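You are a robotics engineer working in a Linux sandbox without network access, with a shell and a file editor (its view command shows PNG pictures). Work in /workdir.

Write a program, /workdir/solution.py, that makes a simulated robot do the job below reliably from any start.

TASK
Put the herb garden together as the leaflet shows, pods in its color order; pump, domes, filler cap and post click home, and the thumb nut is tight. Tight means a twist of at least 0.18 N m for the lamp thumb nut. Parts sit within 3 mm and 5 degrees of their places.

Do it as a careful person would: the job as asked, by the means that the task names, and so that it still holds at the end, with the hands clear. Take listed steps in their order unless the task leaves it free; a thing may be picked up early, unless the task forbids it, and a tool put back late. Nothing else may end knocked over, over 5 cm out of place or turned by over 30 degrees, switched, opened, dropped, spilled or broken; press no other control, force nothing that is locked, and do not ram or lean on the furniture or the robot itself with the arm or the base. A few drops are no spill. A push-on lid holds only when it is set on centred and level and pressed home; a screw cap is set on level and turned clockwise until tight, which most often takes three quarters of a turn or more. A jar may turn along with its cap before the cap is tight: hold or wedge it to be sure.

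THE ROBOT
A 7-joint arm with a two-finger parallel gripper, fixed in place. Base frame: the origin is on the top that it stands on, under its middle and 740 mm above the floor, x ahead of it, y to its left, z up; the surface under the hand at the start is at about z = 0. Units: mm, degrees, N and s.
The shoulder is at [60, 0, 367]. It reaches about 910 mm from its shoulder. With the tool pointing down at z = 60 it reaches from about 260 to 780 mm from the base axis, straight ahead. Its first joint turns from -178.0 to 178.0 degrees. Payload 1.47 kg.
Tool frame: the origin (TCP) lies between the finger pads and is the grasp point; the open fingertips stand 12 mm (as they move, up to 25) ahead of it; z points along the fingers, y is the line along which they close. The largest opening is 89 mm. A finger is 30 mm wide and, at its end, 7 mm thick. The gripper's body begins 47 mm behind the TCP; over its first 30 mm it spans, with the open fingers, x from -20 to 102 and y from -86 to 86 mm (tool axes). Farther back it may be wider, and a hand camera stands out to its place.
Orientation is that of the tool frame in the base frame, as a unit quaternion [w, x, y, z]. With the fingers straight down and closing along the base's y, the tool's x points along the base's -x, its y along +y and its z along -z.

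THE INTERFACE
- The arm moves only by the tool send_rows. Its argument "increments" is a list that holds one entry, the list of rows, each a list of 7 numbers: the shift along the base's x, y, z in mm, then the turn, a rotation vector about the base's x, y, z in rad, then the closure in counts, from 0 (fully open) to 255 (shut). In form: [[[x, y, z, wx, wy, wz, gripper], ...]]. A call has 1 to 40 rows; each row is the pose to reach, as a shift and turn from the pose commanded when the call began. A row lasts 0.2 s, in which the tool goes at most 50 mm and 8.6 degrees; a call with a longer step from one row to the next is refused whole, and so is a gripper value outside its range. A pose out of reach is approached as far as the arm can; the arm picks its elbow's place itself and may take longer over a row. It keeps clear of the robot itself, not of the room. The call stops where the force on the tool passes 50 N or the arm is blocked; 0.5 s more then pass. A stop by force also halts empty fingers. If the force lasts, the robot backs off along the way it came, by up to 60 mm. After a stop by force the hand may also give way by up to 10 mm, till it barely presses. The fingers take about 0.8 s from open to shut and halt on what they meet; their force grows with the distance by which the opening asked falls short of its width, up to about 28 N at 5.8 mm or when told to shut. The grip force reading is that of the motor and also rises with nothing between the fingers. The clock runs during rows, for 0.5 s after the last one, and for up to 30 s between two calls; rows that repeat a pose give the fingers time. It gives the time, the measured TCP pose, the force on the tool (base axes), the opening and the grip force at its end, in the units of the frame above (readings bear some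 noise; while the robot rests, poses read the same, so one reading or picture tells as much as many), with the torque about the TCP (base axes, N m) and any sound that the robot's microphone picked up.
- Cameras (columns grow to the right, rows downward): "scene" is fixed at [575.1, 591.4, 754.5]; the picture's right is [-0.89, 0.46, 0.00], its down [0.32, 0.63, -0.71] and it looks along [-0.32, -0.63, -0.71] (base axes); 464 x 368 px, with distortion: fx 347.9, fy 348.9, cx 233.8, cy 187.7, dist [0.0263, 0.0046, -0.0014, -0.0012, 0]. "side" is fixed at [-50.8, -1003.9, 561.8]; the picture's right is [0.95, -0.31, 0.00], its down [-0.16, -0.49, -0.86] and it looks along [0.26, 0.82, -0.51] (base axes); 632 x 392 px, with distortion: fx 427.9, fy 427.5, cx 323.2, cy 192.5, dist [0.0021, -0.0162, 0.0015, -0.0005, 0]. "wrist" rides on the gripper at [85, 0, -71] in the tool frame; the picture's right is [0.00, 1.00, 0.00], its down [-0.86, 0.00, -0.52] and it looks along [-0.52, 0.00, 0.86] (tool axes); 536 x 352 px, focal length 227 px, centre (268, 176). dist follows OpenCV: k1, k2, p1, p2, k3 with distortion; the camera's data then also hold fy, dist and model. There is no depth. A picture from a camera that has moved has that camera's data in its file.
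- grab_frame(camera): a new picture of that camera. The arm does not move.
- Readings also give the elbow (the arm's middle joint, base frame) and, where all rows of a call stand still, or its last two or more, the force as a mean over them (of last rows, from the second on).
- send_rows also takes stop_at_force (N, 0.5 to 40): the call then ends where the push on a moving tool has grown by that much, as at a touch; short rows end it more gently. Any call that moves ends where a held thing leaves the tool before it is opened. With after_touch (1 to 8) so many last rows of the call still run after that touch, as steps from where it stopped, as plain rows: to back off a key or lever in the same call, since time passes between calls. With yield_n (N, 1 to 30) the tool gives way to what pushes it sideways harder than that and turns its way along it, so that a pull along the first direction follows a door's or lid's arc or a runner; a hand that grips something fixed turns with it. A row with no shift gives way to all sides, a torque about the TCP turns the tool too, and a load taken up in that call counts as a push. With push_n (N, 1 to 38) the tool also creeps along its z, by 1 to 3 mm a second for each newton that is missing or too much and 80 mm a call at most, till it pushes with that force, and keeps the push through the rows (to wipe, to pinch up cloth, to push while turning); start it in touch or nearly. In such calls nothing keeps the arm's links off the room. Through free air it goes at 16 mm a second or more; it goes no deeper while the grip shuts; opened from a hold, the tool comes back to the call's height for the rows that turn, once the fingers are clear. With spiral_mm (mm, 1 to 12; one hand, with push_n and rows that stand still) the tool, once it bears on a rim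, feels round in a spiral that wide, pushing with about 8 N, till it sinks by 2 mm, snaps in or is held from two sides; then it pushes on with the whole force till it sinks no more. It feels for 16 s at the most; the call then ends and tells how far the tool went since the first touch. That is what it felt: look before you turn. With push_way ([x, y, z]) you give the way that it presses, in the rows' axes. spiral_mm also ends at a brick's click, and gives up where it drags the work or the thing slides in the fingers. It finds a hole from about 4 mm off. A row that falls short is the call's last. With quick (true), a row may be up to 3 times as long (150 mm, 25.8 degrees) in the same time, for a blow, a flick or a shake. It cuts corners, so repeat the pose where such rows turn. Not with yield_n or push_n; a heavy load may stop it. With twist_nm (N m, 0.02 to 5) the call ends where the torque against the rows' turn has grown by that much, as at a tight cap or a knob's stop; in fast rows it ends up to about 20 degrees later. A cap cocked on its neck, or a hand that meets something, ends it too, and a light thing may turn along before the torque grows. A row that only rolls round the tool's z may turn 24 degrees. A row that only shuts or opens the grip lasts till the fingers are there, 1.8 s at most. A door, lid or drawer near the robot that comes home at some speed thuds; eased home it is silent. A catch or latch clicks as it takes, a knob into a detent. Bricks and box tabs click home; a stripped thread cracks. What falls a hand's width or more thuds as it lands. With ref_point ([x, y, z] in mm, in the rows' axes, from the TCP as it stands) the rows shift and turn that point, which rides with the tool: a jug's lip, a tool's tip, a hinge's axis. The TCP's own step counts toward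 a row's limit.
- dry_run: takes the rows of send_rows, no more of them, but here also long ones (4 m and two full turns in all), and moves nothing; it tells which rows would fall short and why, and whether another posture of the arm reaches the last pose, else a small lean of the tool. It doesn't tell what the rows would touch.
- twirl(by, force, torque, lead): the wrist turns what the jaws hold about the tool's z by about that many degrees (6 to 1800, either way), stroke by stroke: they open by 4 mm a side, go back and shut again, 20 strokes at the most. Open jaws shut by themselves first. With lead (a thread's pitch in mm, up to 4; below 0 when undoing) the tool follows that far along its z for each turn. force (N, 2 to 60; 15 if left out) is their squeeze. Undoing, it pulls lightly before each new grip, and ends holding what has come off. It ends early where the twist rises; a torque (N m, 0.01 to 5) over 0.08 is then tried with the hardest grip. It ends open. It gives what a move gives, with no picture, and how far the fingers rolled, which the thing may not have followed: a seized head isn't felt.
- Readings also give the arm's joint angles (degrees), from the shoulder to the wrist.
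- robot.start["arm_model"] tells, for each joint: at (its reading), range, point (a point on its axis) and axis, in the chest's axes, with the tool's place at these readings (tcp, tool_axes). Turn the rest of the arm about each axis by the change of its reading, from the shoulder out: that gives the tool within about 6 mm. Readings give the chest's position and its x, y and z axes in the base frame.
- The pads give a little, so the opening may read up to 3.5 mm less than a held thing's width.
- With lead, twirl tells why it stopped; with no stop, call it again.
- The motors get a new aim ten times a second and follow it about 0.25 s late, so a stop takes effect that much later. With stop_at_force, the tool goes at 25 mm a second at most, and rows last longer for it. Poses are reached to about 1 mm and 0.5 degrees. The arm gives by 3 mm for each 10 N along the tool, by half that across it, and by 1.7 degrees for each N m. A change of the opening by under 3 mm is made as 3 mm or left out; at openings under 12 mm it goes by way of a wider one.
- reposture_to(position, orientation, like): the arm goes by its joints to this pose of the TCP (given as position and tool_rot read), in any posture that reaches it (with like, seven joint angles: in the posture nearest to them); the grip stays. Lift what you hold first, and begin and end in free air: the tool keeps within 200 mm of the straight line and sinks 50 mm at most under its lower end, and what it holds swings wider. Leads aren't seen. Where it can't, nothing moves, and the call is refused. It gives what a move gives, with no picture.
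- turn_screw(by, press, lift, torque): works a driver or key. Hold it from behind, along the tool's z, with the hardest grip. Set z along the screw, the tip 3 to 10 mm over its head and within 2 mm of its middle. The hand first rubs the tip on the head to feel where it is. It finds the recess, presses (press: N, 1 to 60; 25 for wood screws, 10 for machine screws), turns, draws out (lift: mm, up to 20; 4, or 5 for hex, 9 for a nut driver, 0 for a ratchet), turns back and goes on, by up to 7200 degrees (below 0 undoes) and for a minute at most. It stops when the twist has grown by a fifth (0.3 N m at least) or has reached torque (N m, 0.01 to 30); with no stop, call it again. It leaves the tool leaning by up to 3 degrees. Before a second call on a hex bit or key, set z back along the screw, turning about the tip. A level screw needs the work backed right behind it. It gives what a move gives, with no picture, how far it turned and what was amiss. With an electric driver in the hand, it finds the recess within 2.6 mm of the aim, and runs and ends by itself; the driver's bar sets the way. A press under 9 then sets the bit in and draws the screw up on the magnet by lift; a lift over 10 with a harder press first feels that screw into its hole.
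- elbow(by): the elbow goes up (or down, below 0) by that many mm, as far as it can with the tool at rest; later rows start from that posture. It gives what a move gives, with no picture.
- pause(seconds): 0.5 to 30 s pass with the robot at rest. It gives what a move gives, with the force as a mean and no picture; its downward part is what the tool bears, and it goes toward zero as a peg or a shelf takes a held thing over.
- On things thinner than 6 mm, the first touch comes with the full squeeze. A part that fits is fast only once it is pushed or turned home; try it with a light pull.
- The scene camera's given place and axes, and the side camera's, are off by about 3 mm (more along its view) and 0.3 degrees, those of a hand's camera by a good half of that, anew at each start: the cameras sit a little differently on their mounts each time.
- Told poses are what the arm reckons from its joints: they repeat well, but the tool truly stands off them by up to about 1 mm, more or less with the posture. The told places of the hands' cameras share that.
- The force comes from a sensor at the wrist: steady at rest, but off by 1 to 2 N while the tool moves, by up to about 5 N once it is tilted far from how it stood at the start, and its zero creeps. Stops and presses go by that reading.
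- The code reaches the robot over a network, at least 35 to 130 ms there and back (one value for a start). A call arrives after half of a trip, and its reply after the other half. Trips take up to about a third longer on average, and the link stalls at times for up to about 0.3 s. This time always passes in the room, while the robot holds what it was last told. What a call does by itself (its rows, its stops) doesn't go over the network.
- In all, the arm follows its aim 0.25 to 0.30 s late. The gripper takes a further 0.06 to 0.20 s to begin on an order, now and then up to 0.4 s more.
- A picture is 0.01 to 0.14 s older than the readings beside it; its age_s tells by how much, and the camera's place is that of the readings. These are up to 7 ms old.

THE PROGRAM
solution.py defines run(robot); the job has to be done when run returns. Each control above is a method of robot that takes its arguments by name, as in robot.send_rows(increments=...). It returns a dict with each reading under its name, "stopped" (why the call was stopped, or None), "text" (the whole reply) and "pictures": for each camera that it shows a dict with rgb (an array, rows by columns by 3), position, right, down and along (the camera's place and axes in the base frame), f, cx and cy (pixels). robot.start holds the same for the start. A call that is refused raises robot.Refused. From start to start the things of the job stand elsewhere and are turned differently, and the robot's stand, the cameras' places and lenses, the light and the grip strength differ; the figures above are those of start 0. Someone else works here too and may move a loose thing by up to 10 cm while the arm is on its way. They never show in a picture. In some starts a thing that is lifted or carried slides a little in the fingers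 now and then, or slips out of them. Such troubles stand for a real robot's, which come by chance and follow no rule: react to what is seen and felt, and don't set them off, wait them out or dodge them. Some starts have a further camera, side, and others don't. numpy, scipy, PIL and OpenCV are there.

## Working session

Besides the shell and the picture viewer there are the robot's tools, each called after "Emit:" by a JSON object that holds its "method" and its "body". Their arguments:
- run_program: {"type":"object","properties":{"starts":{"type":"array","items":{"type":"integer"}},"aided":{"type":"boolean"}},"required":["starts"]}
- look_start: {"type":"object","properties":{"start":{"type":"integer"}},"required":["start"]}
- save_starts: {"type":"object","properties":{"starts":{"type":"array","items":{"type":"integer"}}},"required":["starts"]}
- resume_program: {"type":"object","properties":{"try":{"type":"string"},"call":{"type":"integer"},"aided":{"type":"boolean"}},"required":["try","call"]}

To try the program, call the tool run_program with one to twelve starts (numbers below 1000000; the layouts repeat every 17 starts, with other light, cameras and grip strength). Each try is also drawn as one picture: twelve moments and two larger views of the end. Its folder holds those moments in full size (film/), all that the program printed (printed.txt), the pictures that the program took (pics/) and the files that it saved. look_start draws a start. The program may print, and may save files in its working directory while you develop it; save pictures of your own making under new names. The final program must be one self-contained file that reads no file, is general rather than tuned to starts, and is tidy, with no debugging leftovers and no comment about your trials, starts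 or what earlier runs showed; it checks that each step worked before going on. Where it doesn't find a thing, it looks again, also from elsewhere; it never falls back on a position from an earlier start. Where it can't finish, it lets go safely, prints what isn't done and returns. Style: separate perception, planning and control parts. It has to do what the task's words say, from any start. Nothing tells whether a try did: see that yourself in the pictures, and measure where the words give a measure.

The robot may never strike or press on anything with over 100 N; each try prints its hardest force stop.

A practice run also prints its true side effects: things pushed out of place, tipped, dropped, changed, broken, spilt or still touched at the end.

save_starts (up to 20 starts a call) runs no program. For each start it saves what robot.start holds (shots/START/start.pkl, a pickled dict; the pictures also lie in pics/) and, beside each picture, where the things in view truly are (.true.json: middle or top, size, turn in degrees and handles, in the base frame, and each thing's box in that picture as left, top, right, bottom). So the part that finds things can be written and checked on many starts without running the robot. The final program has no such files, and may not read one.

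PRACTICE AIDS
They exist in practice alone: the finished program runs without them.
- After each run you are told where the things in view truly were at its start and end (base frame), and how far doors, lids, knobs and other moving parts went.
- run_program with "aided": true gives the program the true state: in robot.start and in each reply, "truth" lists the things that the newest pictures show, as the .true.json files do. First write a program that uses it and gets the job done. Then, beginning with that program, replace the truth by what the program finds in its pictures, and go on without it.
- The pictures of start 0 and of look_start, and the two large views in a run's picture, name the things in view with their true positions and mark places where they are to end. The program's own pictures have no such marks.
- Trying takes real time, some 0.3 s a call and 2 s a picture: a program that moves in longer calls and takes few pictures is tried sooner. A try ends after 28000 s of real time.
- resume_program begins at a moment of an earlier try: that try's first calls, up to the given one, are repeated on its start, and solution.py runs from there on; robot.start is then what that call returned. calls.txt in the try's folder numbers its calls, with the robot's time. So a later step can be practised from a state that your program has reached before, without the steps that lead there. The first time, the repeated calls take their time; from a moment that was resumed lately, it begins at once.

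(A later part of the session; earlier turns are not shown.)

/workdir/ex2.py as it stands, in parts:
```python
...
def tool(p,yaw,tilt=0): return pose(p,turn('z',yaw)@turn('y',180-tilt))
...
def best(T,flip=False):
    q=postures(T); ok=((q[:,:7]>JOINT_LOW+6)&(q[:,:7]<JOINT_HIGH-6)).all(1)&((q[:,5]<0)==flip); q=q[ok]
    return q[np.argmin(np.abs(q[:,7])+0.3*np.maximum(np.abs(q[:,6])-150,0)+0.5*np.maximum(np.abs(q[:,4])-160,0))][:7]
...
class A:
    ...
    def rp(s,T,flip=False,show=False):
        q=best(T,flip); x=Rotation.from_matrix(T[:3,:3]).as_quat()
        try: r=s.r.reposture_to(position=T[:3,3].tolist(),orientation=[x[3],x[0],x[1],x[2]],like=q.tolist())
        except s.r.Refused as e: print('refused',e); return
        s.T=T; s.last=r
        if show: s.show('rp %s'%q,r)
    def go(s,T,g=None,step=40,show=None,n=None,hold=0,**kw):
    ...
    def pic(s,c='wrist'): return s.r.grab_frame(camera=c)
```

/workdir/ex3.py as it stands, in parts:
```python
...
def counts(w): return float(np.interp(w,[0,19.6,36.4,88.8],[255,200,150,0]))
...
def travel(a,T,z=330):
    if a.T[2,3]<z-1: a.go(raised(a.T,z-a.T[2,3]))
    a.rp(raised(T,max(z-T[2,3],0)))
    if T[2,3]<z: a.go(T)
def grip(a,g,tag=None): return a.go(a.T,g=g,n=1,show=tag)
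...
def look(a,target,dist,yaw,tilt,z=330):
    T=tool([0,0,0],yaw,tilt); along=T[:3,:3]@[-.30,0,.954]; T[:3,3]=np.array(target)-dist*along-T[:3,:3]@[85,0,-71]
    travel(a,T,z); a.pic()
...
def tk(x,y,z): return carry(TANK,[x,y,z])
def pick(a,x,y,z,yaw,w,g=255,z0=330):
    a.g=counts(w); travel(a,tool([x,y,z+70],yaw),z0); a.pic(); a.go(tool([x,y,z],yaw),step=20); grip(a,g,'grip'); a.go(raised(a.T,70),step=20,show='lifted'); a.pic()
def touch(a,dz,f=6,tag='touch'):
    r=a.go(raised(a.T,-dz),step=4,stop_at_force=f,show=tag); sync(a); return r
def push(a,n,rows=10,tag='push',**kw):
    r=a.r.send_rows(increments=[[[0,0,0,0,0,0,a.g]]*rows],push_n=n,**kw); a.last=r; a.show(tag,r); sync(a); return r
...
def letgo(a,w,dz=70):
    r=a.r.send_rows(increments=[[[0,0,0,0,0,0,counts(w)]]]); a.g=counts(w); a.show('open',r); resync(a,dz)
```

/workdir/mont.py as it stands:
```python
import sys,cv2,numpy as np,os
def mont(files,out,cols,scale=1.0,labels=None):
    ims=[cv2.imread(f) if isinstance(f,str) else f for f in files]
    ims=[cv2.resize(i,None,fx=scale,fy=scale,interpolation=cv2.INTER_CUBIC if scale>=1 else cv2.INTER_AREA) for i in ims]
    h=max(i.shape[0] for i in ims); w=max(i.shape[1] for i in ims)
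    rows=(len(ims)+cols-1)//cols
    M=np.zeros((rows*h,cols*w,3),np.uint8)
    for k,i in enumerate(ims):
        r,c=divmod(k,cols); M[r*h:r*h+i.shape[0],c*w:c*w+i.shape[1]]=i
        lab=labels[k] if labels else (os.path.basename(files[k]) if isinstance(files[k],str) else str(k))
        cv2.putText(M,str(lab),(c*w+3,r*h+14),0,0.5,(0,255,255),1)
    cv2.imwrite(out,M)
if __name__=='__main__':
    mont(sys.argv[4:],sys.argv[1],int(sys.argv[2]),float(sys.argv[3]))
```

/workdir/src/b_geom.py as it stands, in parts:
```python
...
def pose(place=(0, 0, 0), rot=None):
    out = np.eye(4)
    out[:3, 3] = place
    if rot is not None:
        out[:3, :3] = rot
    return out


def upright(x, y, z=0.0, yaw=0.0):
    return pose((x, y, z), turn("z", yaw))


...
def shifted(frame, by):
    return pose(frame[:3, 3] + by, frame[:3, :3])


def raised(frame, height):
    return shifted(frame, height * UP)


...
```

Emit:
{"method": "resume_program", "body": {"try": "009_start32", "call": 52}}

```text
start 32: the program crashed; ended at 117 s after 37 calls; force stops 0; side effects: none; picture: runs/010_start32/film.png
truly, at the start (base frame, mm): herb garden tank middle [275.0, -200.0, 44.0], turned -89.0 degrees; planting deck middle [291.0, 66.0, 18.0], turned -3.0 degrees; grow basket middle [-16.0, -477.0, 29.0], turned -136.0 degrees; basil seed pod middle [369.0, -744.0, 32.0], turned 90.0 degrees; grow basket middle [535.0, -590.0, 29.0], turned -140.0 degrees; chive seed pod middle [278.0, -723.0, 32.0], turned 170.0 degrees; grow basket middle [-30.0, -285.0, 29.0], turned -12.0 degrees; dill seed pod middle [449.0, -602.0, 32.0], turned -163.0 degrees; grow basket middle [109.0, -550.0, 29.0], turned -139.0 degrees; thyme seed pod middle [237.0, -458.0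, 32.0], turned -127.0 degrees; water gauge middle [408.0, -518.0, 57.0], turned -82.0 degrees; grow lamp middle [444.0, -196.0, 12.0], turned -88.0 degrees; water pump middle [183.0, -526.0, 20.0], turned 82.0 degrees; grow dome middle [337.0, 289.0, 19.0], turned -38.0 degrees; grow dome middle [357.0, 203.0, 19.0], turned -155.0 degrees; grow dome middle [425.0, 317.0, 19.0], turned 81.0 degrees
truly, at the end (base frame, mm): herb garden tank middle [273.0, -200.0, 44.0], turned -89.0 degrees; planting deck middle [258.0, -200.0, 97.0], turned -89.0 degrees; grow basket middle [281.0, -236.0, 79.0], turned -124.0 degrees; basil seed pod middle [369.0, -744.0, 32.0], turned 90.0 degrees; grow basket middle [535.0, -590.0, 29.0], turned -140.0 degrees; chive seed pod middle [278.0, -723.0, 32.0], turned 170.0 degrees; grow basket middle [-30.0, -285.0, 29.0], turned -12.0 degrees; dill seed pod middle [449.0, -602.0, 32.0], turned -163.0 degrees; grow basket middle [282.0, -309.0, 79.0], turned -149.0 degrees; thyme seed pod middle [237.0, -458.0, 32.0], turned -127.0 degrees; water gauge middle [408.0, -518.0, 57.0], turned -82.0 degrees; grow lamp middle [444.0, -196.0, 12.0], turned -88.0 degrees; water pump middle [252.0, -200.0, 31.0], turned 91.0 degrees; grow dome middle [337.0, 289.0, 19.0], turned -38.0 degrees; grow dome middle [357.0, 203.0, 19.0], turned -155.0 degrees; grow dome middle [425.0, 317.0, 19.0], turned 81.0 degrees
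f_force: 27.7
touch [ 281.6 -308.   105. ] position: [281.4, -307.9, 120.3] | force: [0.6, 0.0, 0.4] | torque: [0.02, 0.06, 0.0] | width: 40.0 | f_force: 27.9 | stopped in row 16: the force on the tool changed by as much as was asked; the commanded pose now lies on the row's line, as far along as the tool got
push position: [282.4, -309.6, 120.0] | force: [-0.6, 2.9, 9.7] | mean force: [-0.57, 2.29, 7.78] | torque: [-0.02, 0.31, 0.02] | width: 40.0 | f_force: 27.7
open position: [282.2, -309.4, 119.9] | force: [0.2, 0.6, -0.5] | mean force: [0.18, 0.43, -0.28] | torque: [-0.08, 0.02, 0.0] | width: 56.0 | f_force: 0.1
grip [ -16. -477.   68.] position: [-15.8, -478.1, 70.3] | force: [0.2, 0.8, 3.5] | mean force: [0.18, 0.53, 2.42] | torque: [0.03, 0.13, -0.01] | width: 39.7 | f_force: 27.1
lifted [ -16. -477.  138.] position: [-16.1, -476.6, 138.3] | force: [0.5, 0.2, -0.9] | torque: [-0.04, 0.07, -0.01] | width: 39.7 | f_force: 27.3
touch [ 282.3 -236.   105. ] position: [281.9, -236.2, 119.8] | force: [-0.4, 0.5, -0.5] | torque: [-0.11, 0.06, 0.0] | width: 39.7 | f_force: 27.5 | stopped in row 16: the force on the tool changed by as much as was asked; the commanded pose now lies on the row's line, as far along as the tool got
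push position: [281.9, -236.4, 119.8] | force: [-7.0, 3.4, 11.2] | mean force: [-5.08, 2.21, 8.04] | torque: [-0.06, 0.0, 0.04] | width: 39.7 | f_force: 27.3
open position: [281.9, -236.4, 119.7] | force: [0.2, 0.3, -0.8] | mean force: [0.06, 0.33, -0.49] | torque: [-0.04, 0.04, 0.0] | width: 55.7 | f_force: 0.0
Traceback (most recent call last):
  File "solution.py", line 6, in run
    pick(a,x,y,68,yaw,62)
    ~~~~^^^^^^^^^^^^^^^^^
  File "<string>", line 17, in pick
  File "<string>", line 7, in travel
  File "<string>", line 13, in rp
  File "<string>", line 7, in best
ValueError: attempt to get argmin of an empty sequence
```

```bash
cd /workdir && tail -3 runs/010_start32/calls.txt; cat > solution.py <<'E'
exec(open('/workdir/ex3.py').read())
TANK=upright(257.5,-200.4,0,-89.0)
def run(robot):
    a=A(robot); a.g=counts(56)
    pick(a,237,-458,76,100,50)
    h=tk(108,22,0)
    travel(a,tool([h[0],h[1],200],91),250); a.pic()
    touch(a,90,4); a.pic(); push(a,6); letgo(a,42); a.pic()
    pick(a,357,203,36,180,70)
    travel(a,tool([h[0],h[1],180],91),250); a.pic()
    touch(a,60,3); a.pic(); push(a,8); push(a,16); push(a,25); letgo(a,60); a.pic()
    look(a,tk(70,22,110),150,170,35,250)
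    pick(a,415.5,-368.5,35,-140,55)
    h=tk(108,-35,0)
    travel(a,tool([h[0],h[1],160],181),250); a.pic()
    touch(a,60,3); a.pic(); push(a,8); push(a,16); push(a,25); letgo(a,45); a.pic()
E
```

```text
87 115.2 s send_rows
88 115.2 s grab_frame
89 116.6 s send_rows
```

Emit:
{"method": "resume_program", "body": {"try": "010_start32", "call": 89}}

```text
start 32: the program ran to its end; ended at 202 s after 61 calls; force stops 0; side effects: none; picture: runs/011_start32/film.png
truly, at the start (base frame, mm): herb garden tank middle [275.0, -200.0, 44.0], turned -89.0 degrees; planting deck middle [291.0, 66.0, 18.0], turned -3.0 degrees; grow basket middle [-16.0, -477.0, 29.0], turned -136.0 degrees; basil seed pod middle [369.0, -744.0, 32.0], turned 90.0 degrees; grow basket middle [535.0, -590.0, 29.0], turned -140.0 degrees; chive seed pod middle [278.0, -723.0, 32.0], turned 170.0 degrees; grow basket middle [-30.0, -285.0, 29.0], turned -12.0 degrees; dill seed pod middle [449.0, -602.0, 32.0], turned -163.0 degrees; grow basket middle [109.0, -550.0, 29.0], turned -139.0 degrees; thyme seed pod middle [237.0, -458.0, 32.0], turned -127.0 degrees; water gauge middle [408.0, -518.0, 57.0], turned -82.0 degrees; grow lamp middle [444.0, -196.0, 12.0], turned -88.0 degrees; water pump middle [183.0, -526.0, 20.0], turned 82.0 degrees; grow dome middle [337.0, 289.0, 19.0], turned -38.0 degrees; grow dome middle [357.0, 203.0, 19.0], turned -155.0 degrees; grow dome middle [425.0, 317.0, 19.0], turned 81.0 degrees
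truly, at the end (base frame, mm): herb garden tank middle [273.0, -200.0, 44.0], turned -89.0 degrees; planting deck middle [258.0, -200.0, 97.0], turned -89.0 degrees; grow basket middle [281.0, -236.0, 79.0], turned -124.0 degrees; basil seed pod middle [369.0, -744.0, 32.0], turned 90.0 degrees; grow basket middle [535.0, -590.0, 29.0], turned -140.0 degrees; chive seed pod middle [278.0, -723.0, 32.0], turned 170.0 degrees; grow basket middle [-30.0, -285.0, 29.0], turned -12.0 degrees; dill seed pod middle [449.0, -602.0, 32.0], turned -163.0 degrees; grow basket middle [282.0, -309.0, 79.0], turned -149.0 degrees; thyme seed pod middle [281.0, -308.0, 86.0], turned -134.0 degrees; water gauge middle [408.0, -518.0, 57.0], turned -82.0 degrees; grow lamp middle [444.0, -196.0, 12.0], turned -88.0 degrees; grow dome middle [337.0, 289.0, 19.0], turned -38.0 degrees; grow dome middle [179.0, 50.0, 19.0], turned 156.0 degrees; grow dome middle [425.0, 317.0, 19.0], turned 81.0 degrees; grow dome middle [209.0, 252.0, 19.0], turned -30.0 degrees
p [357. 203.  36.] position: [357.7, 203.1, 36.7] | force: [0.6, 0.5, -0.3] | mean force: [0.58, 0.5, -0.1] | torque: [-0.09, 0.08, -0.01] | width: 44.1 | f_force: 26.6
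lifted [357. 203. 106.] position: [356.7, 203.0, 106.5] | force: [0.8, 0.4, -0.5] | torque: [-0.06, 0.12, -0.01] | width: 44.1 | f_force: 27.7
go [ 281.4 -308.   180. ] position: [423.5, 38.8, 180.1] | force: [-0.2, 1.0, -0.5] | torque: [-0.15, -0.01, -0.01] | width: 0.0 | f_force: 21.1
touch [ 281.4 -308.   120. ] position: [423.9, 39.3, 120.2] | force: [0.5, 0.6, -0.6] | torque: [-0.1, 0.08, -0.01] | width: 0.0 | f_force: 21.1
push position: [424.2, 39.6, 84.5] | force: [0.4, 0.4, -0.7] | mean force: [0.64, 0.48, -0.75] | torque: [-0.05, 0.06, -0.01] | width: 0.0 | f_force: 21.4
push position: [423.7, 40.3, 25.2] | force: [-1.1, 0.9, 3.2] | mean force: [0.62, 0.53, -0.08] | torque: [-0.15, 0.04, -0.02] | width: 0.0 | f_force: 21.2
push position: [423.6, 40.4, 25.0] | force: [-8.8, 0.5, 25.4] | mean force: [-8.52, 0.41, 23.83] | torque: [-0.29, 0.01, -0.03] | width: 0.0 | f_force: 20.9
open position: [423.0, 39.7, 24.5] | force: [0.5, 0.5, -0.5] | mean force: [0.52, 0.6, -0.17] | torque: [-0.07, 0.08, -0.01] | width: 59.7 | f_force: 0.0
grip [ 415.5 -368.5   35. ] position: [416.1, -368.6, 34.9] | force: [0.3, 1.0, -0.2] | mean force: [0.35, 0.76, -0.13] | torque: [-0.14, 0.07, 0.0] | width: 31.9 | f_force: 27.4
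lifted [ 415.5 -368.5  105. ] position: [415.3, -368.2, 104.7] | force: [0.5, 0.5, -1.2] | torque: [-0.08, 0.08, -0.02] | width: 31.9 | f_force: 28.0
touch [ 224.4 -309.   100. ] position: [224.8, -309.1, 119.8] | force: [0.4, 0.5, -0.6] | torque: [-0.08, 0.05, -0.01] | width: 31.9 | f_force: 27.6 | stopped in row 13: the force on the tool changed by as much as was asked; the commanded pose now lies on the row's line, as far along as the tool got
push position: [224.8, -310.2, 119.6] | force: [-0.2, 3.2, 9.4] | mean force: [-0.26, 2.89, 8.05] | torque: [0.0, 0.11, -0.01] | width: 31.9 | f_force: 27.4
push position: [225.0, -310.3, 119.6] | force: [-1.3, 5.5, 14.9] | mean force: [-1.44, 5.49, 15.38] | torque: [0.04, 0.13, -0.01] | width: 31.9 | f_force: 28.1
push position: [224.7, -309.4, 118.6] | force: [-4.6, 9.6, 24.2] | mean force: [-4.14, 9.66, 24.42] | torque: [0.14, 0.16, 0.0] | width: 31.9 | f_force: 28.2 | heard: snap
open position: [224.5, -309.1, 118.6] | force: [0.4, 0.3, -0.5] | mean force: [0.36, 0.28, -0.45] | torque: [-0.05, 0.05, -0.01] | width: 45.5 | f_force: 0.1
```

```bash
cd /workdir && head -8 runs/011_start32/printed.txt | cut -c1-250; cat runs/011_start32/calls.txt | sed -n 105,125p | tr '\n' ';'; python3 mont.py v/a.png 4 0.9 $(ls runs/010_start32/pics/*wrist.png | tail -n 10 | head -5) $(ls runs/011_start32/pics/*wrist.png | tail -n 16 | sed -n '1,7p;13,16p')
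```

```text
grip [ 237. -458.   76.] position: [237.2, -458.4, 76.0] | force: [0.6, 0.4, -0.3] | mean force: [0.64, 0.5, -0.37] | torque: [-0.06, 0.07, -0.01] | width: 29.3 | f_force: 27.8
lifted [ 237. -458.  146.] position: [237.2, -457.7, 146.1] | force: [0.6, 0.8, -0.7] | torque: [-0.12, 0.09, -0.01] | width: 29.3 | f_force: 28.1
touch [ 281.4 -308.   110. ] position: [281.8, -308.0, 132.8] | force: [0.7, 0.3, 0.0] | torque: [-0.04, 0.07, 0.0] | width: 29.3 | f_force: 28.0 | stopped in row 19: the force on the tool changed by as much as was asked; the commanded pose now lies 
push position: [281.8, -308.4, 132.4] | force: [-0.1, 1.8, 6.3] | mean force: [-0.27, 1.92, 5.99] | torque: [-0.03, 0.04, 0.01] | width: 29.3 | f_force: 28.1
open position: [281.9, -308.4, 132.6] | force: [0.6, 0.4, -0.7] | mean force: [0.61, 0.45, -0.33] | torque: [-0.06, 0.09, -0.02] | width: 42.0 | f_force: 0.1
grip [357. 203.  36.] position: [357.7, 203.1, 36.7] | force: [0.6, 0.5, -0.3] | mean force: [0.58, 0.5, -0.1] | torque: [-0.09, 0.08, -0.01] | width: 44.1 | f_force: 26.6
lifted [357. 203. 106.] position: [356.7, 203.0, 106.5] | force: [0.8, 0.4, -0.5] | torque: [-0.06, 0.12, -0.01] | width: 44.1 | f_force: 27.7
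go [ 281.4 -308.   180. ] position: [423.5, 38.8, 180.1] | force: [-0.2, 1.0, -0.5] | torque: [-0.15, -0.01, -0.01] | width: 0.0 | f_force: 21.1
105 139.3 s send_rows;106 139.4 s grab_frame;107 140.8 s send_rows;108 143.4 s reposture_to;109 145.2 s send_rows;110 145.3 s grab_frame;111 146.7 s send_rows;112 148.4 s send_rows;113 149.8 s send_rows;114 149.8 s grab_frame;115 151.4 s send_rows;116 153.0 s reposture_to;117 153.9 s send_rows;118 154.0 s grab_frame;119 157.8 s send_rows;120 157.8 s grab_frame;121 160.4 s send_rows;122 163.0 s send_rows;123 165.6 s send_rows;124 168.1 s send_rows;125 169.5 s send_rows;
```

View /workdir/v/a.png

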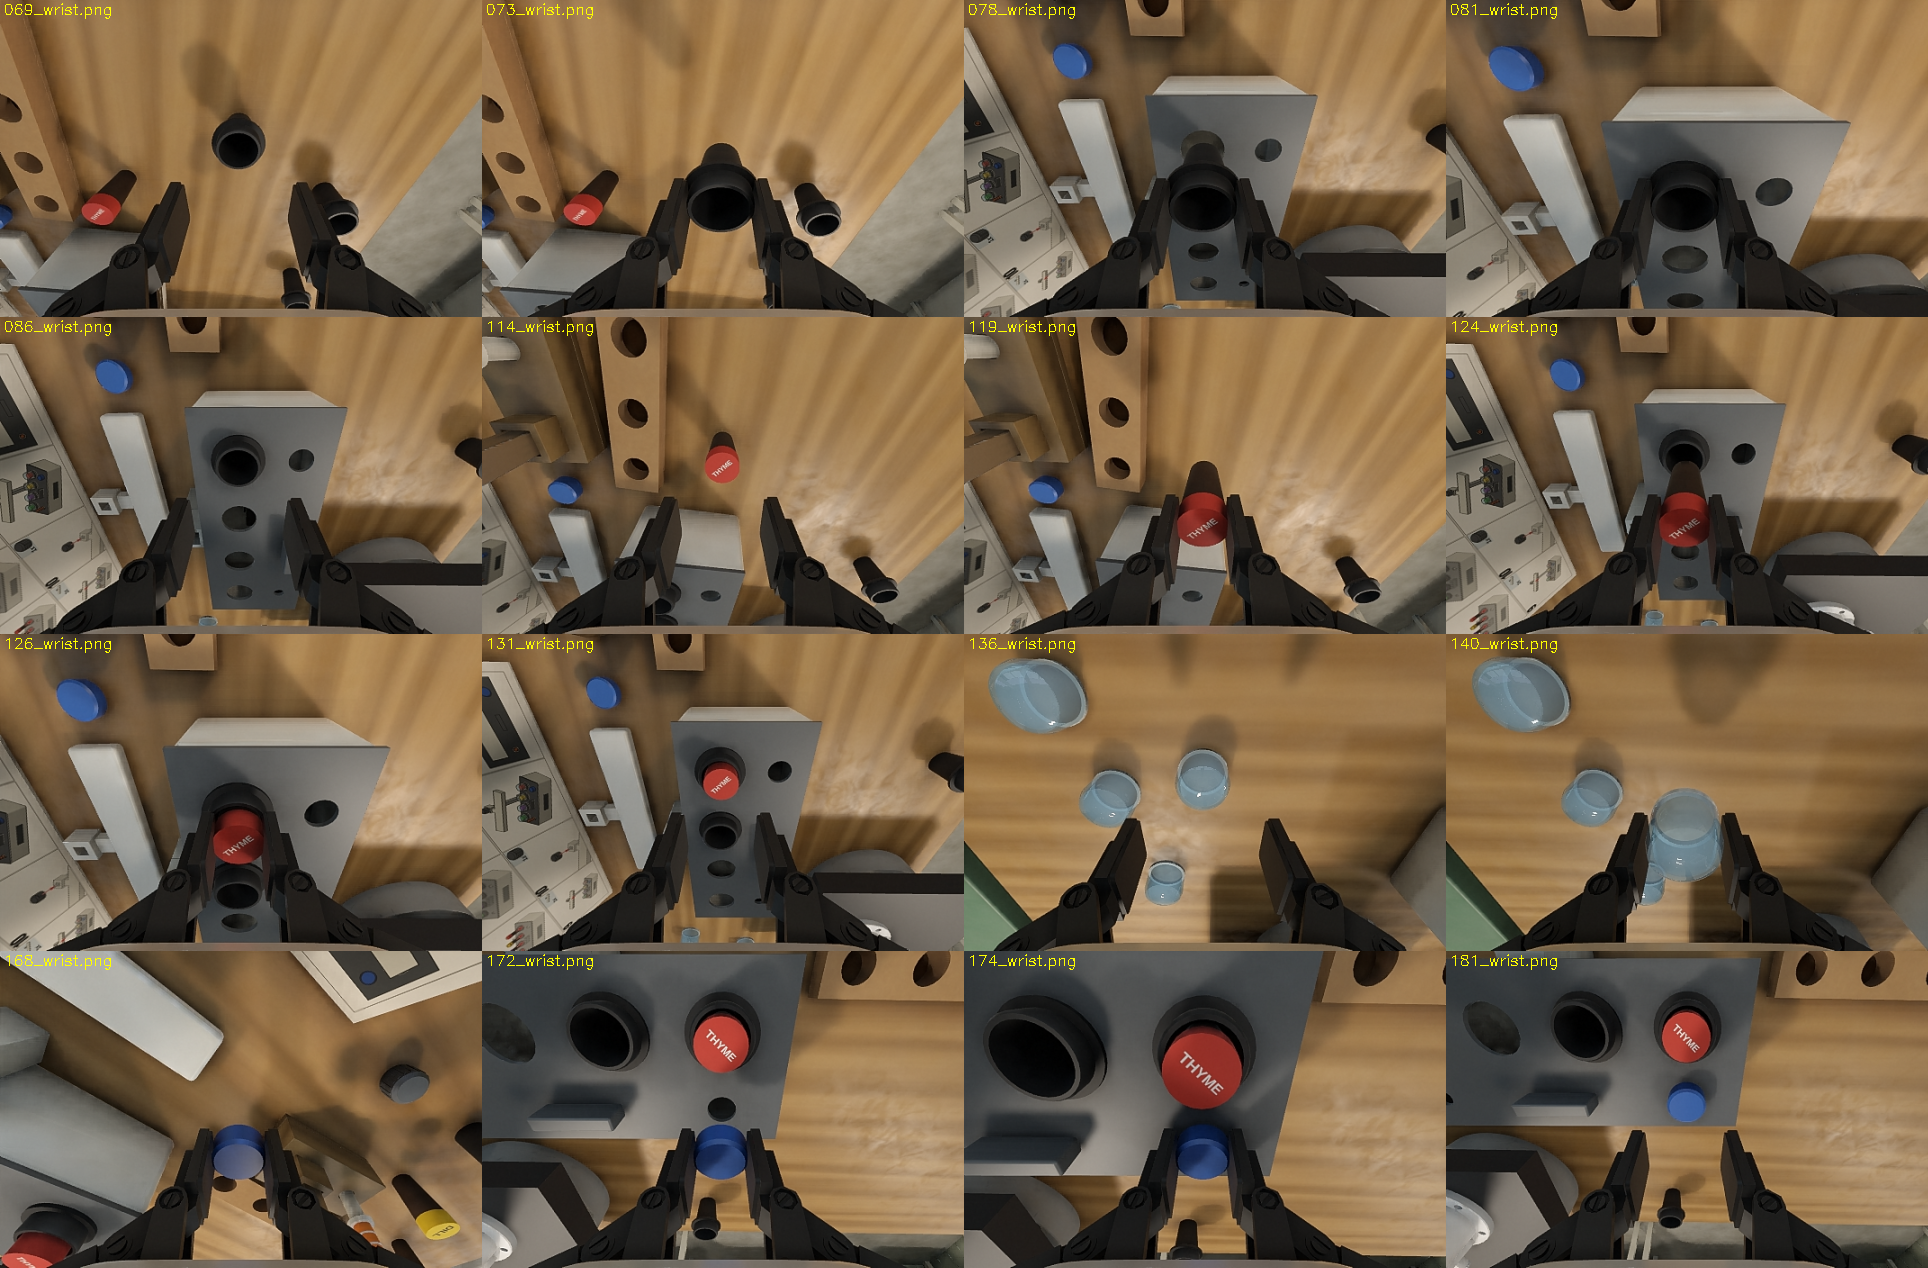

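```bash
cd /workdir && tail -2 runs/011_start32/calls.txt
cat > solution.py <<'E'
exec(open('/workdir/ex3.py').read())
TANK=upright(257.5,-200.4,0,-89.0)
def run(robot):
    a=A(robot); a.g=counts(56)
    h=tk(108,22,0)
    pick(a,337,289,36,180,70,g=counts(43))
    travel(a,tool([h[0],h[1],180],91),250); a.pic()
    touch(a,60,3); a.pic(); push(a,8); push(a,16); push(a,25); letgo(a,60); a.pic()
    look(a,tk(70,22,110),150,170,35,250)
    a.g=counts(35); G=tool([408,-518,108],98,25)
    travel(a,G@pose([0,0,-70]),330); a.pic(); a.go(G,step=15); grip(a,255,'grip'); a.go(raised(a.T,50),step=10,show='lifted'); a.pic()
    a.go(shifted(a.T,[0,-30,150]))
    h=tk(-108,-35,0)
    travel(a,tool([h[0],h[1],215],-179,25),380); a.pic()
    touch(a,90,3); a.pic(); letgo(a,30); a.pic()
E
```

```text
149 202.2 s send_rows
150 202.3 s grab_frame
```

```bash
cd /workdir && python3 -c "
exec(open('/workdir/ex3.py').read())
for T in (tool([408,-518,108],98,25),tool([408,-518,108],98,25)@pose([0,0,-70]),tool([408,-548,310],98,25),tool([404,-547,330],98,25),tool([224,-93,215],-179,25),tool([224,-93,380],-179,25),tool([224,-93,140],-179,25),tool([224,-93,140],120,25),tool([224,-93,380],120,25)):
    try: print(best(T))
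    except: print('none')
"
```

```text
none
none
none
none
[-20.5 -27.    0.9 161.   -8.8  69.8 -16. ]
[-19.8 -37.7   1.1 139.9  -7.8 101.3 -20. ]
[-18.4 -12.2  -2.5 165.  -12.2  51.3 -12. ]
[-40.5 -12.2   2.3 165.   12.1  51.3  12. ]
[-39.1 -37.6  -1.2 139.9   7.7 101.3  20. ]
```

```bash
cd /workdir && python3 -c "
exec(open('/workdir/ex3.py').read())
for T in (tool([408,-518,108],98,11),tool([408,-518,178],98,11),tool([408,-518,280],98,11),tool([408,-518,280],98,0),tool([224,-93,215],-179,11),tool([224,-93,380],-179,11),tool([224,-93,140],-179,11)):
    try: print(best(T))
    except: print('none')
"
```

```text
[-55.   53.9  -4.1  71.3   8.6  65.2  20. ]
[-60.2  48.    3.9  69.8   1.7  72.3  24. ]
[-58.8  43.9   1.7  59.9   3.4  86.3  24. ]
[-51.9  32.6  -5.7  79.8   3.3  67.7  24. ]
[-26.4 -43.8   2.3 170.7  -3.6  63.  -24. ]
[-22.8 -50.6  -0.4 146.5  -4.8  94.2 -24. ]
[  1.1 -29.9 -34.5 174.9 -31.5  45.2  -4. ]
```

```bash
cd /workdir && cat > solution.py <<'E'
exec(open('/workdir/ex3.py').read())
TANK=upright(257.5,-200.4,0,-89.0)
def run(robot):
    a=A(robot); a.g=counts(56)
    h=tk(108,22,0)
    pick(a,337,289,36,180,70,g=counts(43))
    travel(a,tool([h[0],h[1],180],91),250); a.pic()
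    touch(a,60,3); a.pic(); push(a,8); push(a,16); push(a,25); letgo(a,60); a.pic()
    look(a,tk(70,22,110),150,170,35,250)
    a.g=counts(35); G=tool([408,-518,108],98,12)
    a.go(raised(a.T,300-a.T[2,3])); a.rp(shifted(G,[5,-30,170])); a.go(raised(G,60)); a.pic(); a.go(G,step=15); grip(a,255,'grip'); a.go(raised(a.T,50),step=10,show='lifted'); a.pic()
    a.go(shifted(a.T,[-60,-10,120]))
    h=tk(-108,-35,0)
    travel(a,tool([h[0],h[1],215],-179,12),280); a.pic()
    touch(a,90,3); a.pic(); letgo(a,30); a.pic()
E
```

```text
(no output)
```

Emit:
{"method": "resume_program", "body": {"try": "011_start32", "call": 149}}

```text
start 32: the program ran to its end; ended at 258 s after 42 calls; force stops 0; side effects: none; picture: runs/012_start32/film.png
truly, at the start (base frame, mm): herb garden tank middle [275.0, -200.0, 44.0], turned -89.0 degrees; planting deck middle [291.0, 66.0, 18.0], turned -3.0 degrees; grow basket middle [-16.0, -477.0, 29.0], turned -136.0 degrees; basil seed pod middle [369.0, -744.0, 32.0], turned 90.0 degrees; grow basket middle [535.0, -590.0, 29.0], turned -140.0 degrees; chive seed pod middle [278.0, -723.0, 32.0], turned 170.0 degrees; grow basket middle [-30.0, -285.0, 29.0], turned -12.0 degrees; dill seed pod middle [449.0, -602.0, 32.0], turned -163.0 degrees; grow basket middle [109.0, -550.0, 29.0], turned -139.0 degrees; thyme seed pod middle [237.0, -458.0, 32.0], turned -127.0 degrees; water gauge middle [408.0, -518.0, 57.0], turned -82.0 degrees; grow lamp middle [444.0, -196.0, 12.0], turned -88.0 degrees; water pump middle [183.0, -526.0, 20.0], turned 82.0 degrees; grow dome middle [337.0, 289.0, 19.0], turned -38.0 degrees; grow dome middle [357.0, 203.0, 19.0], turned -155.0 degrees; grow dome middle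 [425.0, 317.0, 19.0], turned 81.0 degrees
truly, at the end (base frame, mm): herb garden tank middle [273.0, -200.0, 44.0], turned -89.0 degrees; planting deck middle [258.0, -200.0, 97.0], turned -89.0 degrees; grow basket middle [281.0, -236.0, 79.0], turned -124.0 degrees; basil seed pod middle [369.0, -744.0, 32.0], turned 90.0 degrees; grow basket middle [535.0, -590.0, 29.0], turned -140.0 degrees; chive seed pod middle [278.0, -723.0, 32.0], turned 170.0 degrees; grow basket middle [-30.0, -285.0, 29.0], turned -12.0 degrees; dill seed pod middle [449.0, -602.0, 32.0], turned -163.0 degrees; grow basket middle [281.0, -307.0, 79.0], turned -159.0 degrees; thyme seed pod middle [280.0, -308.0, 86.0], turned -141.0 degrees; water gauge middle [221.0, -93.0, 81.0], turned -8.0 degrees; grow lamp middle [444.0, -196.0, 12.0], turned -88.0 degrees; water pump middle [252.0, -200.0, 31.0], turned 91.0 degrees; grow dome middle [236.0, -257.0, 111.0], turned -178.0 degrees; grow dome middle [281.0, -307.0, 114.0], turned 107.0 degrees; grow dome middle [425.0, 317.0, 19.0], turned 81.0 degrees
grip [337. 289.  36.] position: [336.6, 289.0, 36.4] | force: [0.4, 0.6, -0.5] | mean force: [0.4, 0.56, -0.33] | torque: [-0.1, 0.06, -0.01] | width: 45.5 | f_force: 7.7
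lifted [337. 289. 106.] position: [337.1, 288.6, 106.9] | force: [0.2, 0.7, -1.3] | torque: [-0.11, 0.04, -0.02] | width: 45.5 | f_force: 8.4
touch [ 281.4 -308.   120. ] position: [281.4, -308.3, 164.9] | force: [0.6, 0.5, -0.7] | torque: [-0.08, 0.09, -0.01] | width: 44.7 | f_force: 6.8 | stopped in row 6: the force on the tool changed by as much as was asked; the commanded pose now lies on the row's line, as far along as the tool got
push position: [282.2, -309.1, 160.4] | force: [-0.4, 2.1, 8.1] | mean force: [-0.5, 1.15, 6.58] | torque: [-0.1, 0.15, 0.03] | width: 45.2 | f_force: 8.1
push position: [282.5, -309.4, 146.7] | force: [-0.9, 3.0, 13.6] | mean force: [-0.82, 2.09, 10.64] | torque: [0.02, -0.02, 0.01] | width: 45.2 | f_force: 8.6
push position: [283.0, -309.8, 146.0] | force: [-4.8, 5.2, 25.7] | mean force: [-3.67, 5.83, 24.42] | torque: [0.14, 0.24, -0.01] | width: 45.2 | f_force: 9.9
open position: [282.5, -308.8, 146.0] | force: [0.6, 0.5, -0.6] | mean force: [0.49, 0.38, -0.23] | torque: [-0.08, 0.09, -0.01] | width: 59.7 | f_force: 0.0
grip [ 408. -518.  108.] position: [408.3, -517.8, 108.1] | force: [1.0, 0.1, -0.5] | mean force: [1.09, 0.16, -0.55] | torque: [-0.01, 0.17, 0.01] | width: 14.8 | f_force: 27.7
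lifted [ 408. -518.  158.] position: [408.0, -518.2, 158.7] | force: [0.8, 0.2, -0.5] | torque: [-0.02, 0.12, 0.0] | width: 14.8 | f_force: 28.3
refused it found no way there; nothing moved
touch [220.6 -93.  125. ] position: [220.8, -92.7, 130.6] | force: [0.2, 0.6, -0.3] | torque: [-0.09, 0.03, -0.01] | width: 14.8 | f_force: 28.0 | stopped in row 23: the force on the tool changed by as much as was asked; the commanded pose now lies on the row's line, as far along as the tool got
open position: [220.5, -92.6, 130.5] | force: [0.4, 0.5, -0.7] | mean force: [0.36, 0.49, -0.58] | torque: [-0.07, 0.08, -0.01] | width: 29.6 | f_force: 0.0
```

```bash
cd /workdir && python3 mont.py v/a.png 4 0.9 $(ls runs/012_start32/pics/*wrist.png | tail -n 11); tail -2 runs/012_start32/calls.txt
```

```text
189 257.7 s send_rows
190 257.9 s grab_frame
```

View /workdir/v/a.png

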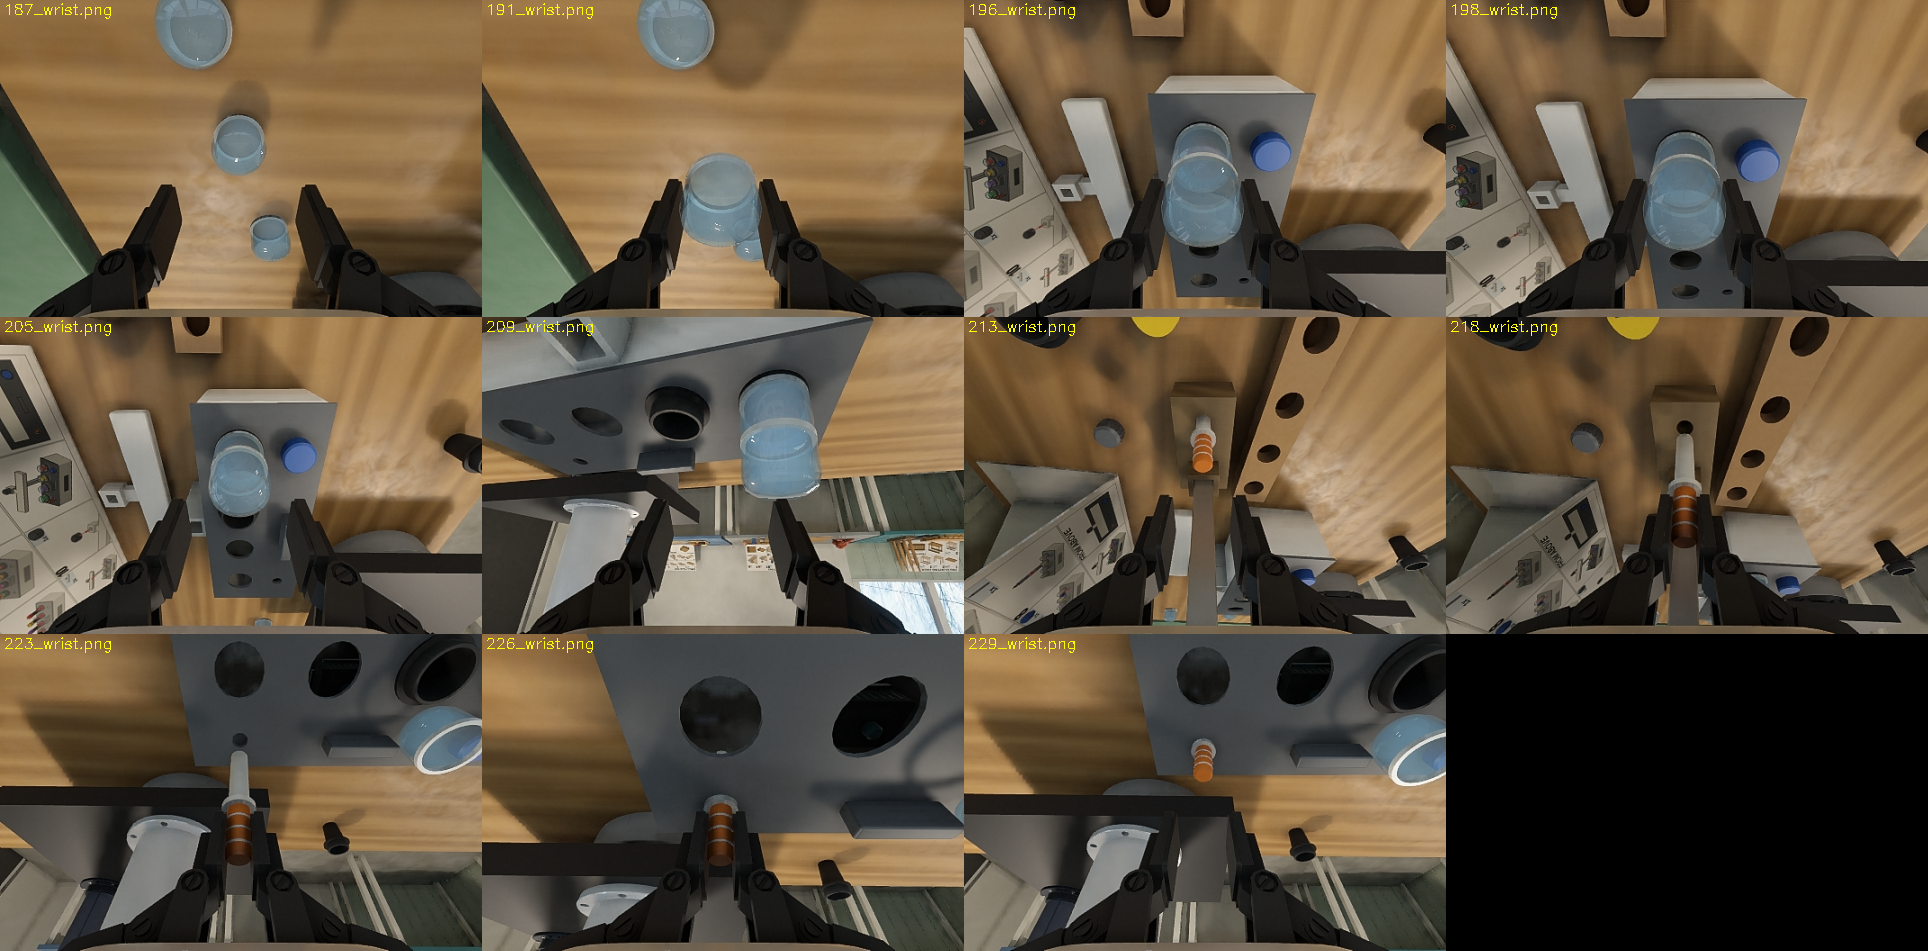

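```bash
cd /workdir
cat > solution.py <<'E'
exec(open('/workdir/ex3.py').read())
TANK=upright(257.5,-200.4,0,-89.0)
def run(robot):
    a=A(robot); a.g=counts(45)
    a.go(shifted(a.T,[80,-60,130]))
    G=tool([399.2,-453.8,217],98.4)
    a.rp(raised(G,90)); a.go(raised(G,60)); a.pic(); a.go(G,step=15); grip(a,255,'grip'); a.go(raised(a.T,40),step=8,show='lifted'); a.go(raised(a.T,110),step=15,show='lifted'); a.pic()
    h=tk(0,81,0)
    a.go(tool([h[0],h[1],367],91),step=25); a.pic(); a.go(tool([h[0],h[1],310],91),step=25,show='hover'); a.pic()
    touch(a,100,3); a.pic(); push(a,8); push(a,16); push(a,25); push(a,36); a.pic(); letgo(a,40); a.pic()
    z=a.T[2,3]
    look(a,[h[0],h[1],250],130,170,10,330)
    L=upright(477.5,-194.8,0,-87.9)
    pick(a,L[0,3],L[1,3],29,182.1,50,z0=360)
    travel(a,tool([h[0],h[1],330],181),360); a.pic()
    touch(a,80,3); a.pic(); push(a,8); letgo(a,45); a.pic()
E
```

```text
(no output)
```

Emit:
{"method": "resume_program", "body": {"try": "012_start32", "call": 189}}

```text
start 32: the program ran to its end; ended at 317 s after 45 calls; force stops 0; side effects: none; picture: runs/013_start32/film.png
truly, at the start (base frame, mm): herb garden tank middle [275.0, -200.0, 44.0], turned -89.0 degrees; planting deck middle [291.0, 66.0, 18.0], turned -3.0 degrees; grow basket middle [-16.0, -477.0, 29.0], turned -136.0 degrees; basil seed pod middle [369.0, -744.0, 32.0], turned 90.0 degrees; grow basket middle [535.0, -590.0, 29.0], turned -140.0 degrees; chive seed pod middle [278.0, -723.0, 32.0], turned 170.0 degrees; grow basket middle [-30.0, -285.0, 29.0], turned -12.0 degrees; dill seed pod middle [449.0, -602.0, 32.0], turned -163.0 degrees; grow basket middle [109.0, -550.0, 29.0], turned -139.0 degrees; thyme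 seed pod middle [237.0, -458.0, 32.0], turned -127.0 degrees; water gauge middle [408.0, -518.0, 57.0], turned -82.0 degrees; grow lamp middle [444.0, -196.0, 12.0], turned -88.0 degrees; water pump middle [183.0, -526.0, 20.0], turned 82.0 degrees; grow dome middle [337.0, 289.0, 19.0], turned -38.0 degrees; grow dome middle [357.0, 203.0, 19.0], turned -155.0 degrees; grow dome middle [425.0, 317.0, 19.0], turned 81.0 degrees
truly, at the end (base frame, mm): herb garden tank middle [274.0, -200.0, 44.0], turned -89.0 degrees; planting deck middle [257.0, -199.0, 97.0], turned -89.0 degrees; grow basket middle [281.0, -234.0, 79.0], turned -125.0 degrees; basil seed pod middle [369.0, -744.0, 32.0], turned 90.0 degrees; grow basket middle [535.0, -590.0, 29.0], turned -140.0 degrees; chive seed pod middle [278.0, -723.0, 32.0], turned 170.0 degrees; grow basket middle [-30.0, -285.0, 29.0], turned -12.0 degrees; dill seed pod middle [449.0, -602.0, 32.0], turned -163.0 degrees; grow basket middle [282.0, -308.0, 79.0], turned -156.0 degrees; thyme seed pod middle [281.0, -309.0, 86.0], turned -140.0 degrees; water gauge middle [151.0, -86.0, 49.0], turned 176.0 degrees; grow lamp middle [305.0, -199.0, 231.0], turned -89.0 degrees; grow dome middle [357.0, -256.0, 19.0], turned -81.0 degrees; grow dome middle [282.0, -308.0, 114.0], turned 105.0 degrees; grow dome middle [425.0, 317.0, 19.0], turned 81.0 degrees; grow dome middle [209.0, 252.0, 19.0], turned -30.0 degrees
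n: [399.0, -453.3, 217.1] | force: [0.5, 0.3, -0.6] | mean force: [0.43, 0.41, -0.68] | torque: [-0.06, 0.11, -0.02] | width: 20.0 | f_force: 27.6
lifted [ 399.2 -453.8  257. ] position: [399.0, -453.3, 256.9] | force: [0.5, 0.2, -2.0] | torque: [-0.04, 0.08, -0.01] | width: 20.0 | f_force: 28.0
lifted [ 399.2 -453.8  367. ] position: [398.9, -453.5, 366.8] | force: [0.3, 0.2, -2.2] | torque: [-0.03, 0.06, -0.02] | width: 20.0 | f_force: 28.3
hover [ 338.5 -199.   310. ] position: [338.9, -198.8, 310.2] | force: [0.4, 0.6, -1.5] | torque: [-0.09, 0.05, -0.02] | width: 20.0 | f_force: 27.3
touch [ 338.5 -199.   210. ] position: [338.7, -198.9, 228.1] | force: [0.8, 0.5, -0.1] | torque: [-0.12, 0.12, -0.02] | width: 20.0 | f_force: 28.0 | stopped in row 23: the force on the tool changed by as much as was asked; the commanded pose now lies on the row's line, as far along as the tool got
push position: [339.6, -199.5, 227.7] | force: [-0.9, 1.3, 7.3] | mean force: [-0.74, 1.14, 6.77] | torque: [0.03, 0.25, -0.04] | width: 20.0 | f_force: 27.9
push position: [340.7, -200.6, 227.4] | force: [-1.5, 1.5, 14.8] | mean force: [-1.65, 1.95, 14.36] | torque: [0.08, 0.32, -0.06] | width: 20.0 | f_force: 28.1
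push position: [340.0, -199.2, 226.4] | force: [-6.4, 7.5, 23.1] | mean force: [-6.14, 7.38, 23.4] | torque: [0.06, 0.27, -0.1] | width: 20.0 | f_force: 27.7 | heard: snap
push position: [340.2, -201.7, 208.9] | force: [-9.6, 2.6, 30.0] | mean force: [-8.3, 4.36, 27.63] | torque: [0.04, 0.32, -0.02] | width: 20.0 | f_force: 27.9
open position: [339.2, -201.6, 208.4] | force: [0.2, 0.6, -0.3] | mean force: [0.02, 0.55, -0.25] | torque: [-0.09, 0.05, -0.02] | width: 40.0 | f_force: 0.0
grip [ 477.5 -194.8   29. ] position: [477.6, -195.0, 29.6] | force: [-0.7, 0.6, 1.5] | mean force: [-0.19, 0.62, 0.7] | torque: [0.34, -0.01, 0.03] | width: 31.9 | f_force: 28.0
lifted [ 477.5 -194.8   99. ] position: [477.3, -194.7, 98.7] | force: [0.5, 1.1, -2.2] | torque: [-0.17, -0.01, -0.02] | width: 31.9 | f_force: 28.2
touch [ 338.5 -199.   250. ] position: [339.0, -198.8, 250.3] | force: [0.4, 0.6, -2.2] | torque: [-0.1, -0.04, -0.02] | width: 31.9 | f_force: 27.7
push position: [339.3, -199.1, 249.4] | force: [-2.6, 1.8, 6.8] | mean force: [-2.63, 1.95, 5.92] | torque: [-0.01, -0.06, -0.04] | width: 31.9 | f_force: 28.3
open position: [339.2, -199.0, 249.3] | force: [0.2, 0.5, -0.9] | mean force: [-0.09, 0.6, -0.76] | torque: [-0.09, 0.04, -0.02] | width: 44.7 | f_force: 0.0
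```

```bash
cd /workdir && python3 mont.py v/a.png 4 0.9 $(ls runs/013_start32/pics/*wrist.png | tail -n 13); tail -2 runs/013_start32/calls.txt
```

```text
233 317.0 s send_rows
234 317.0 s grab_frame
```

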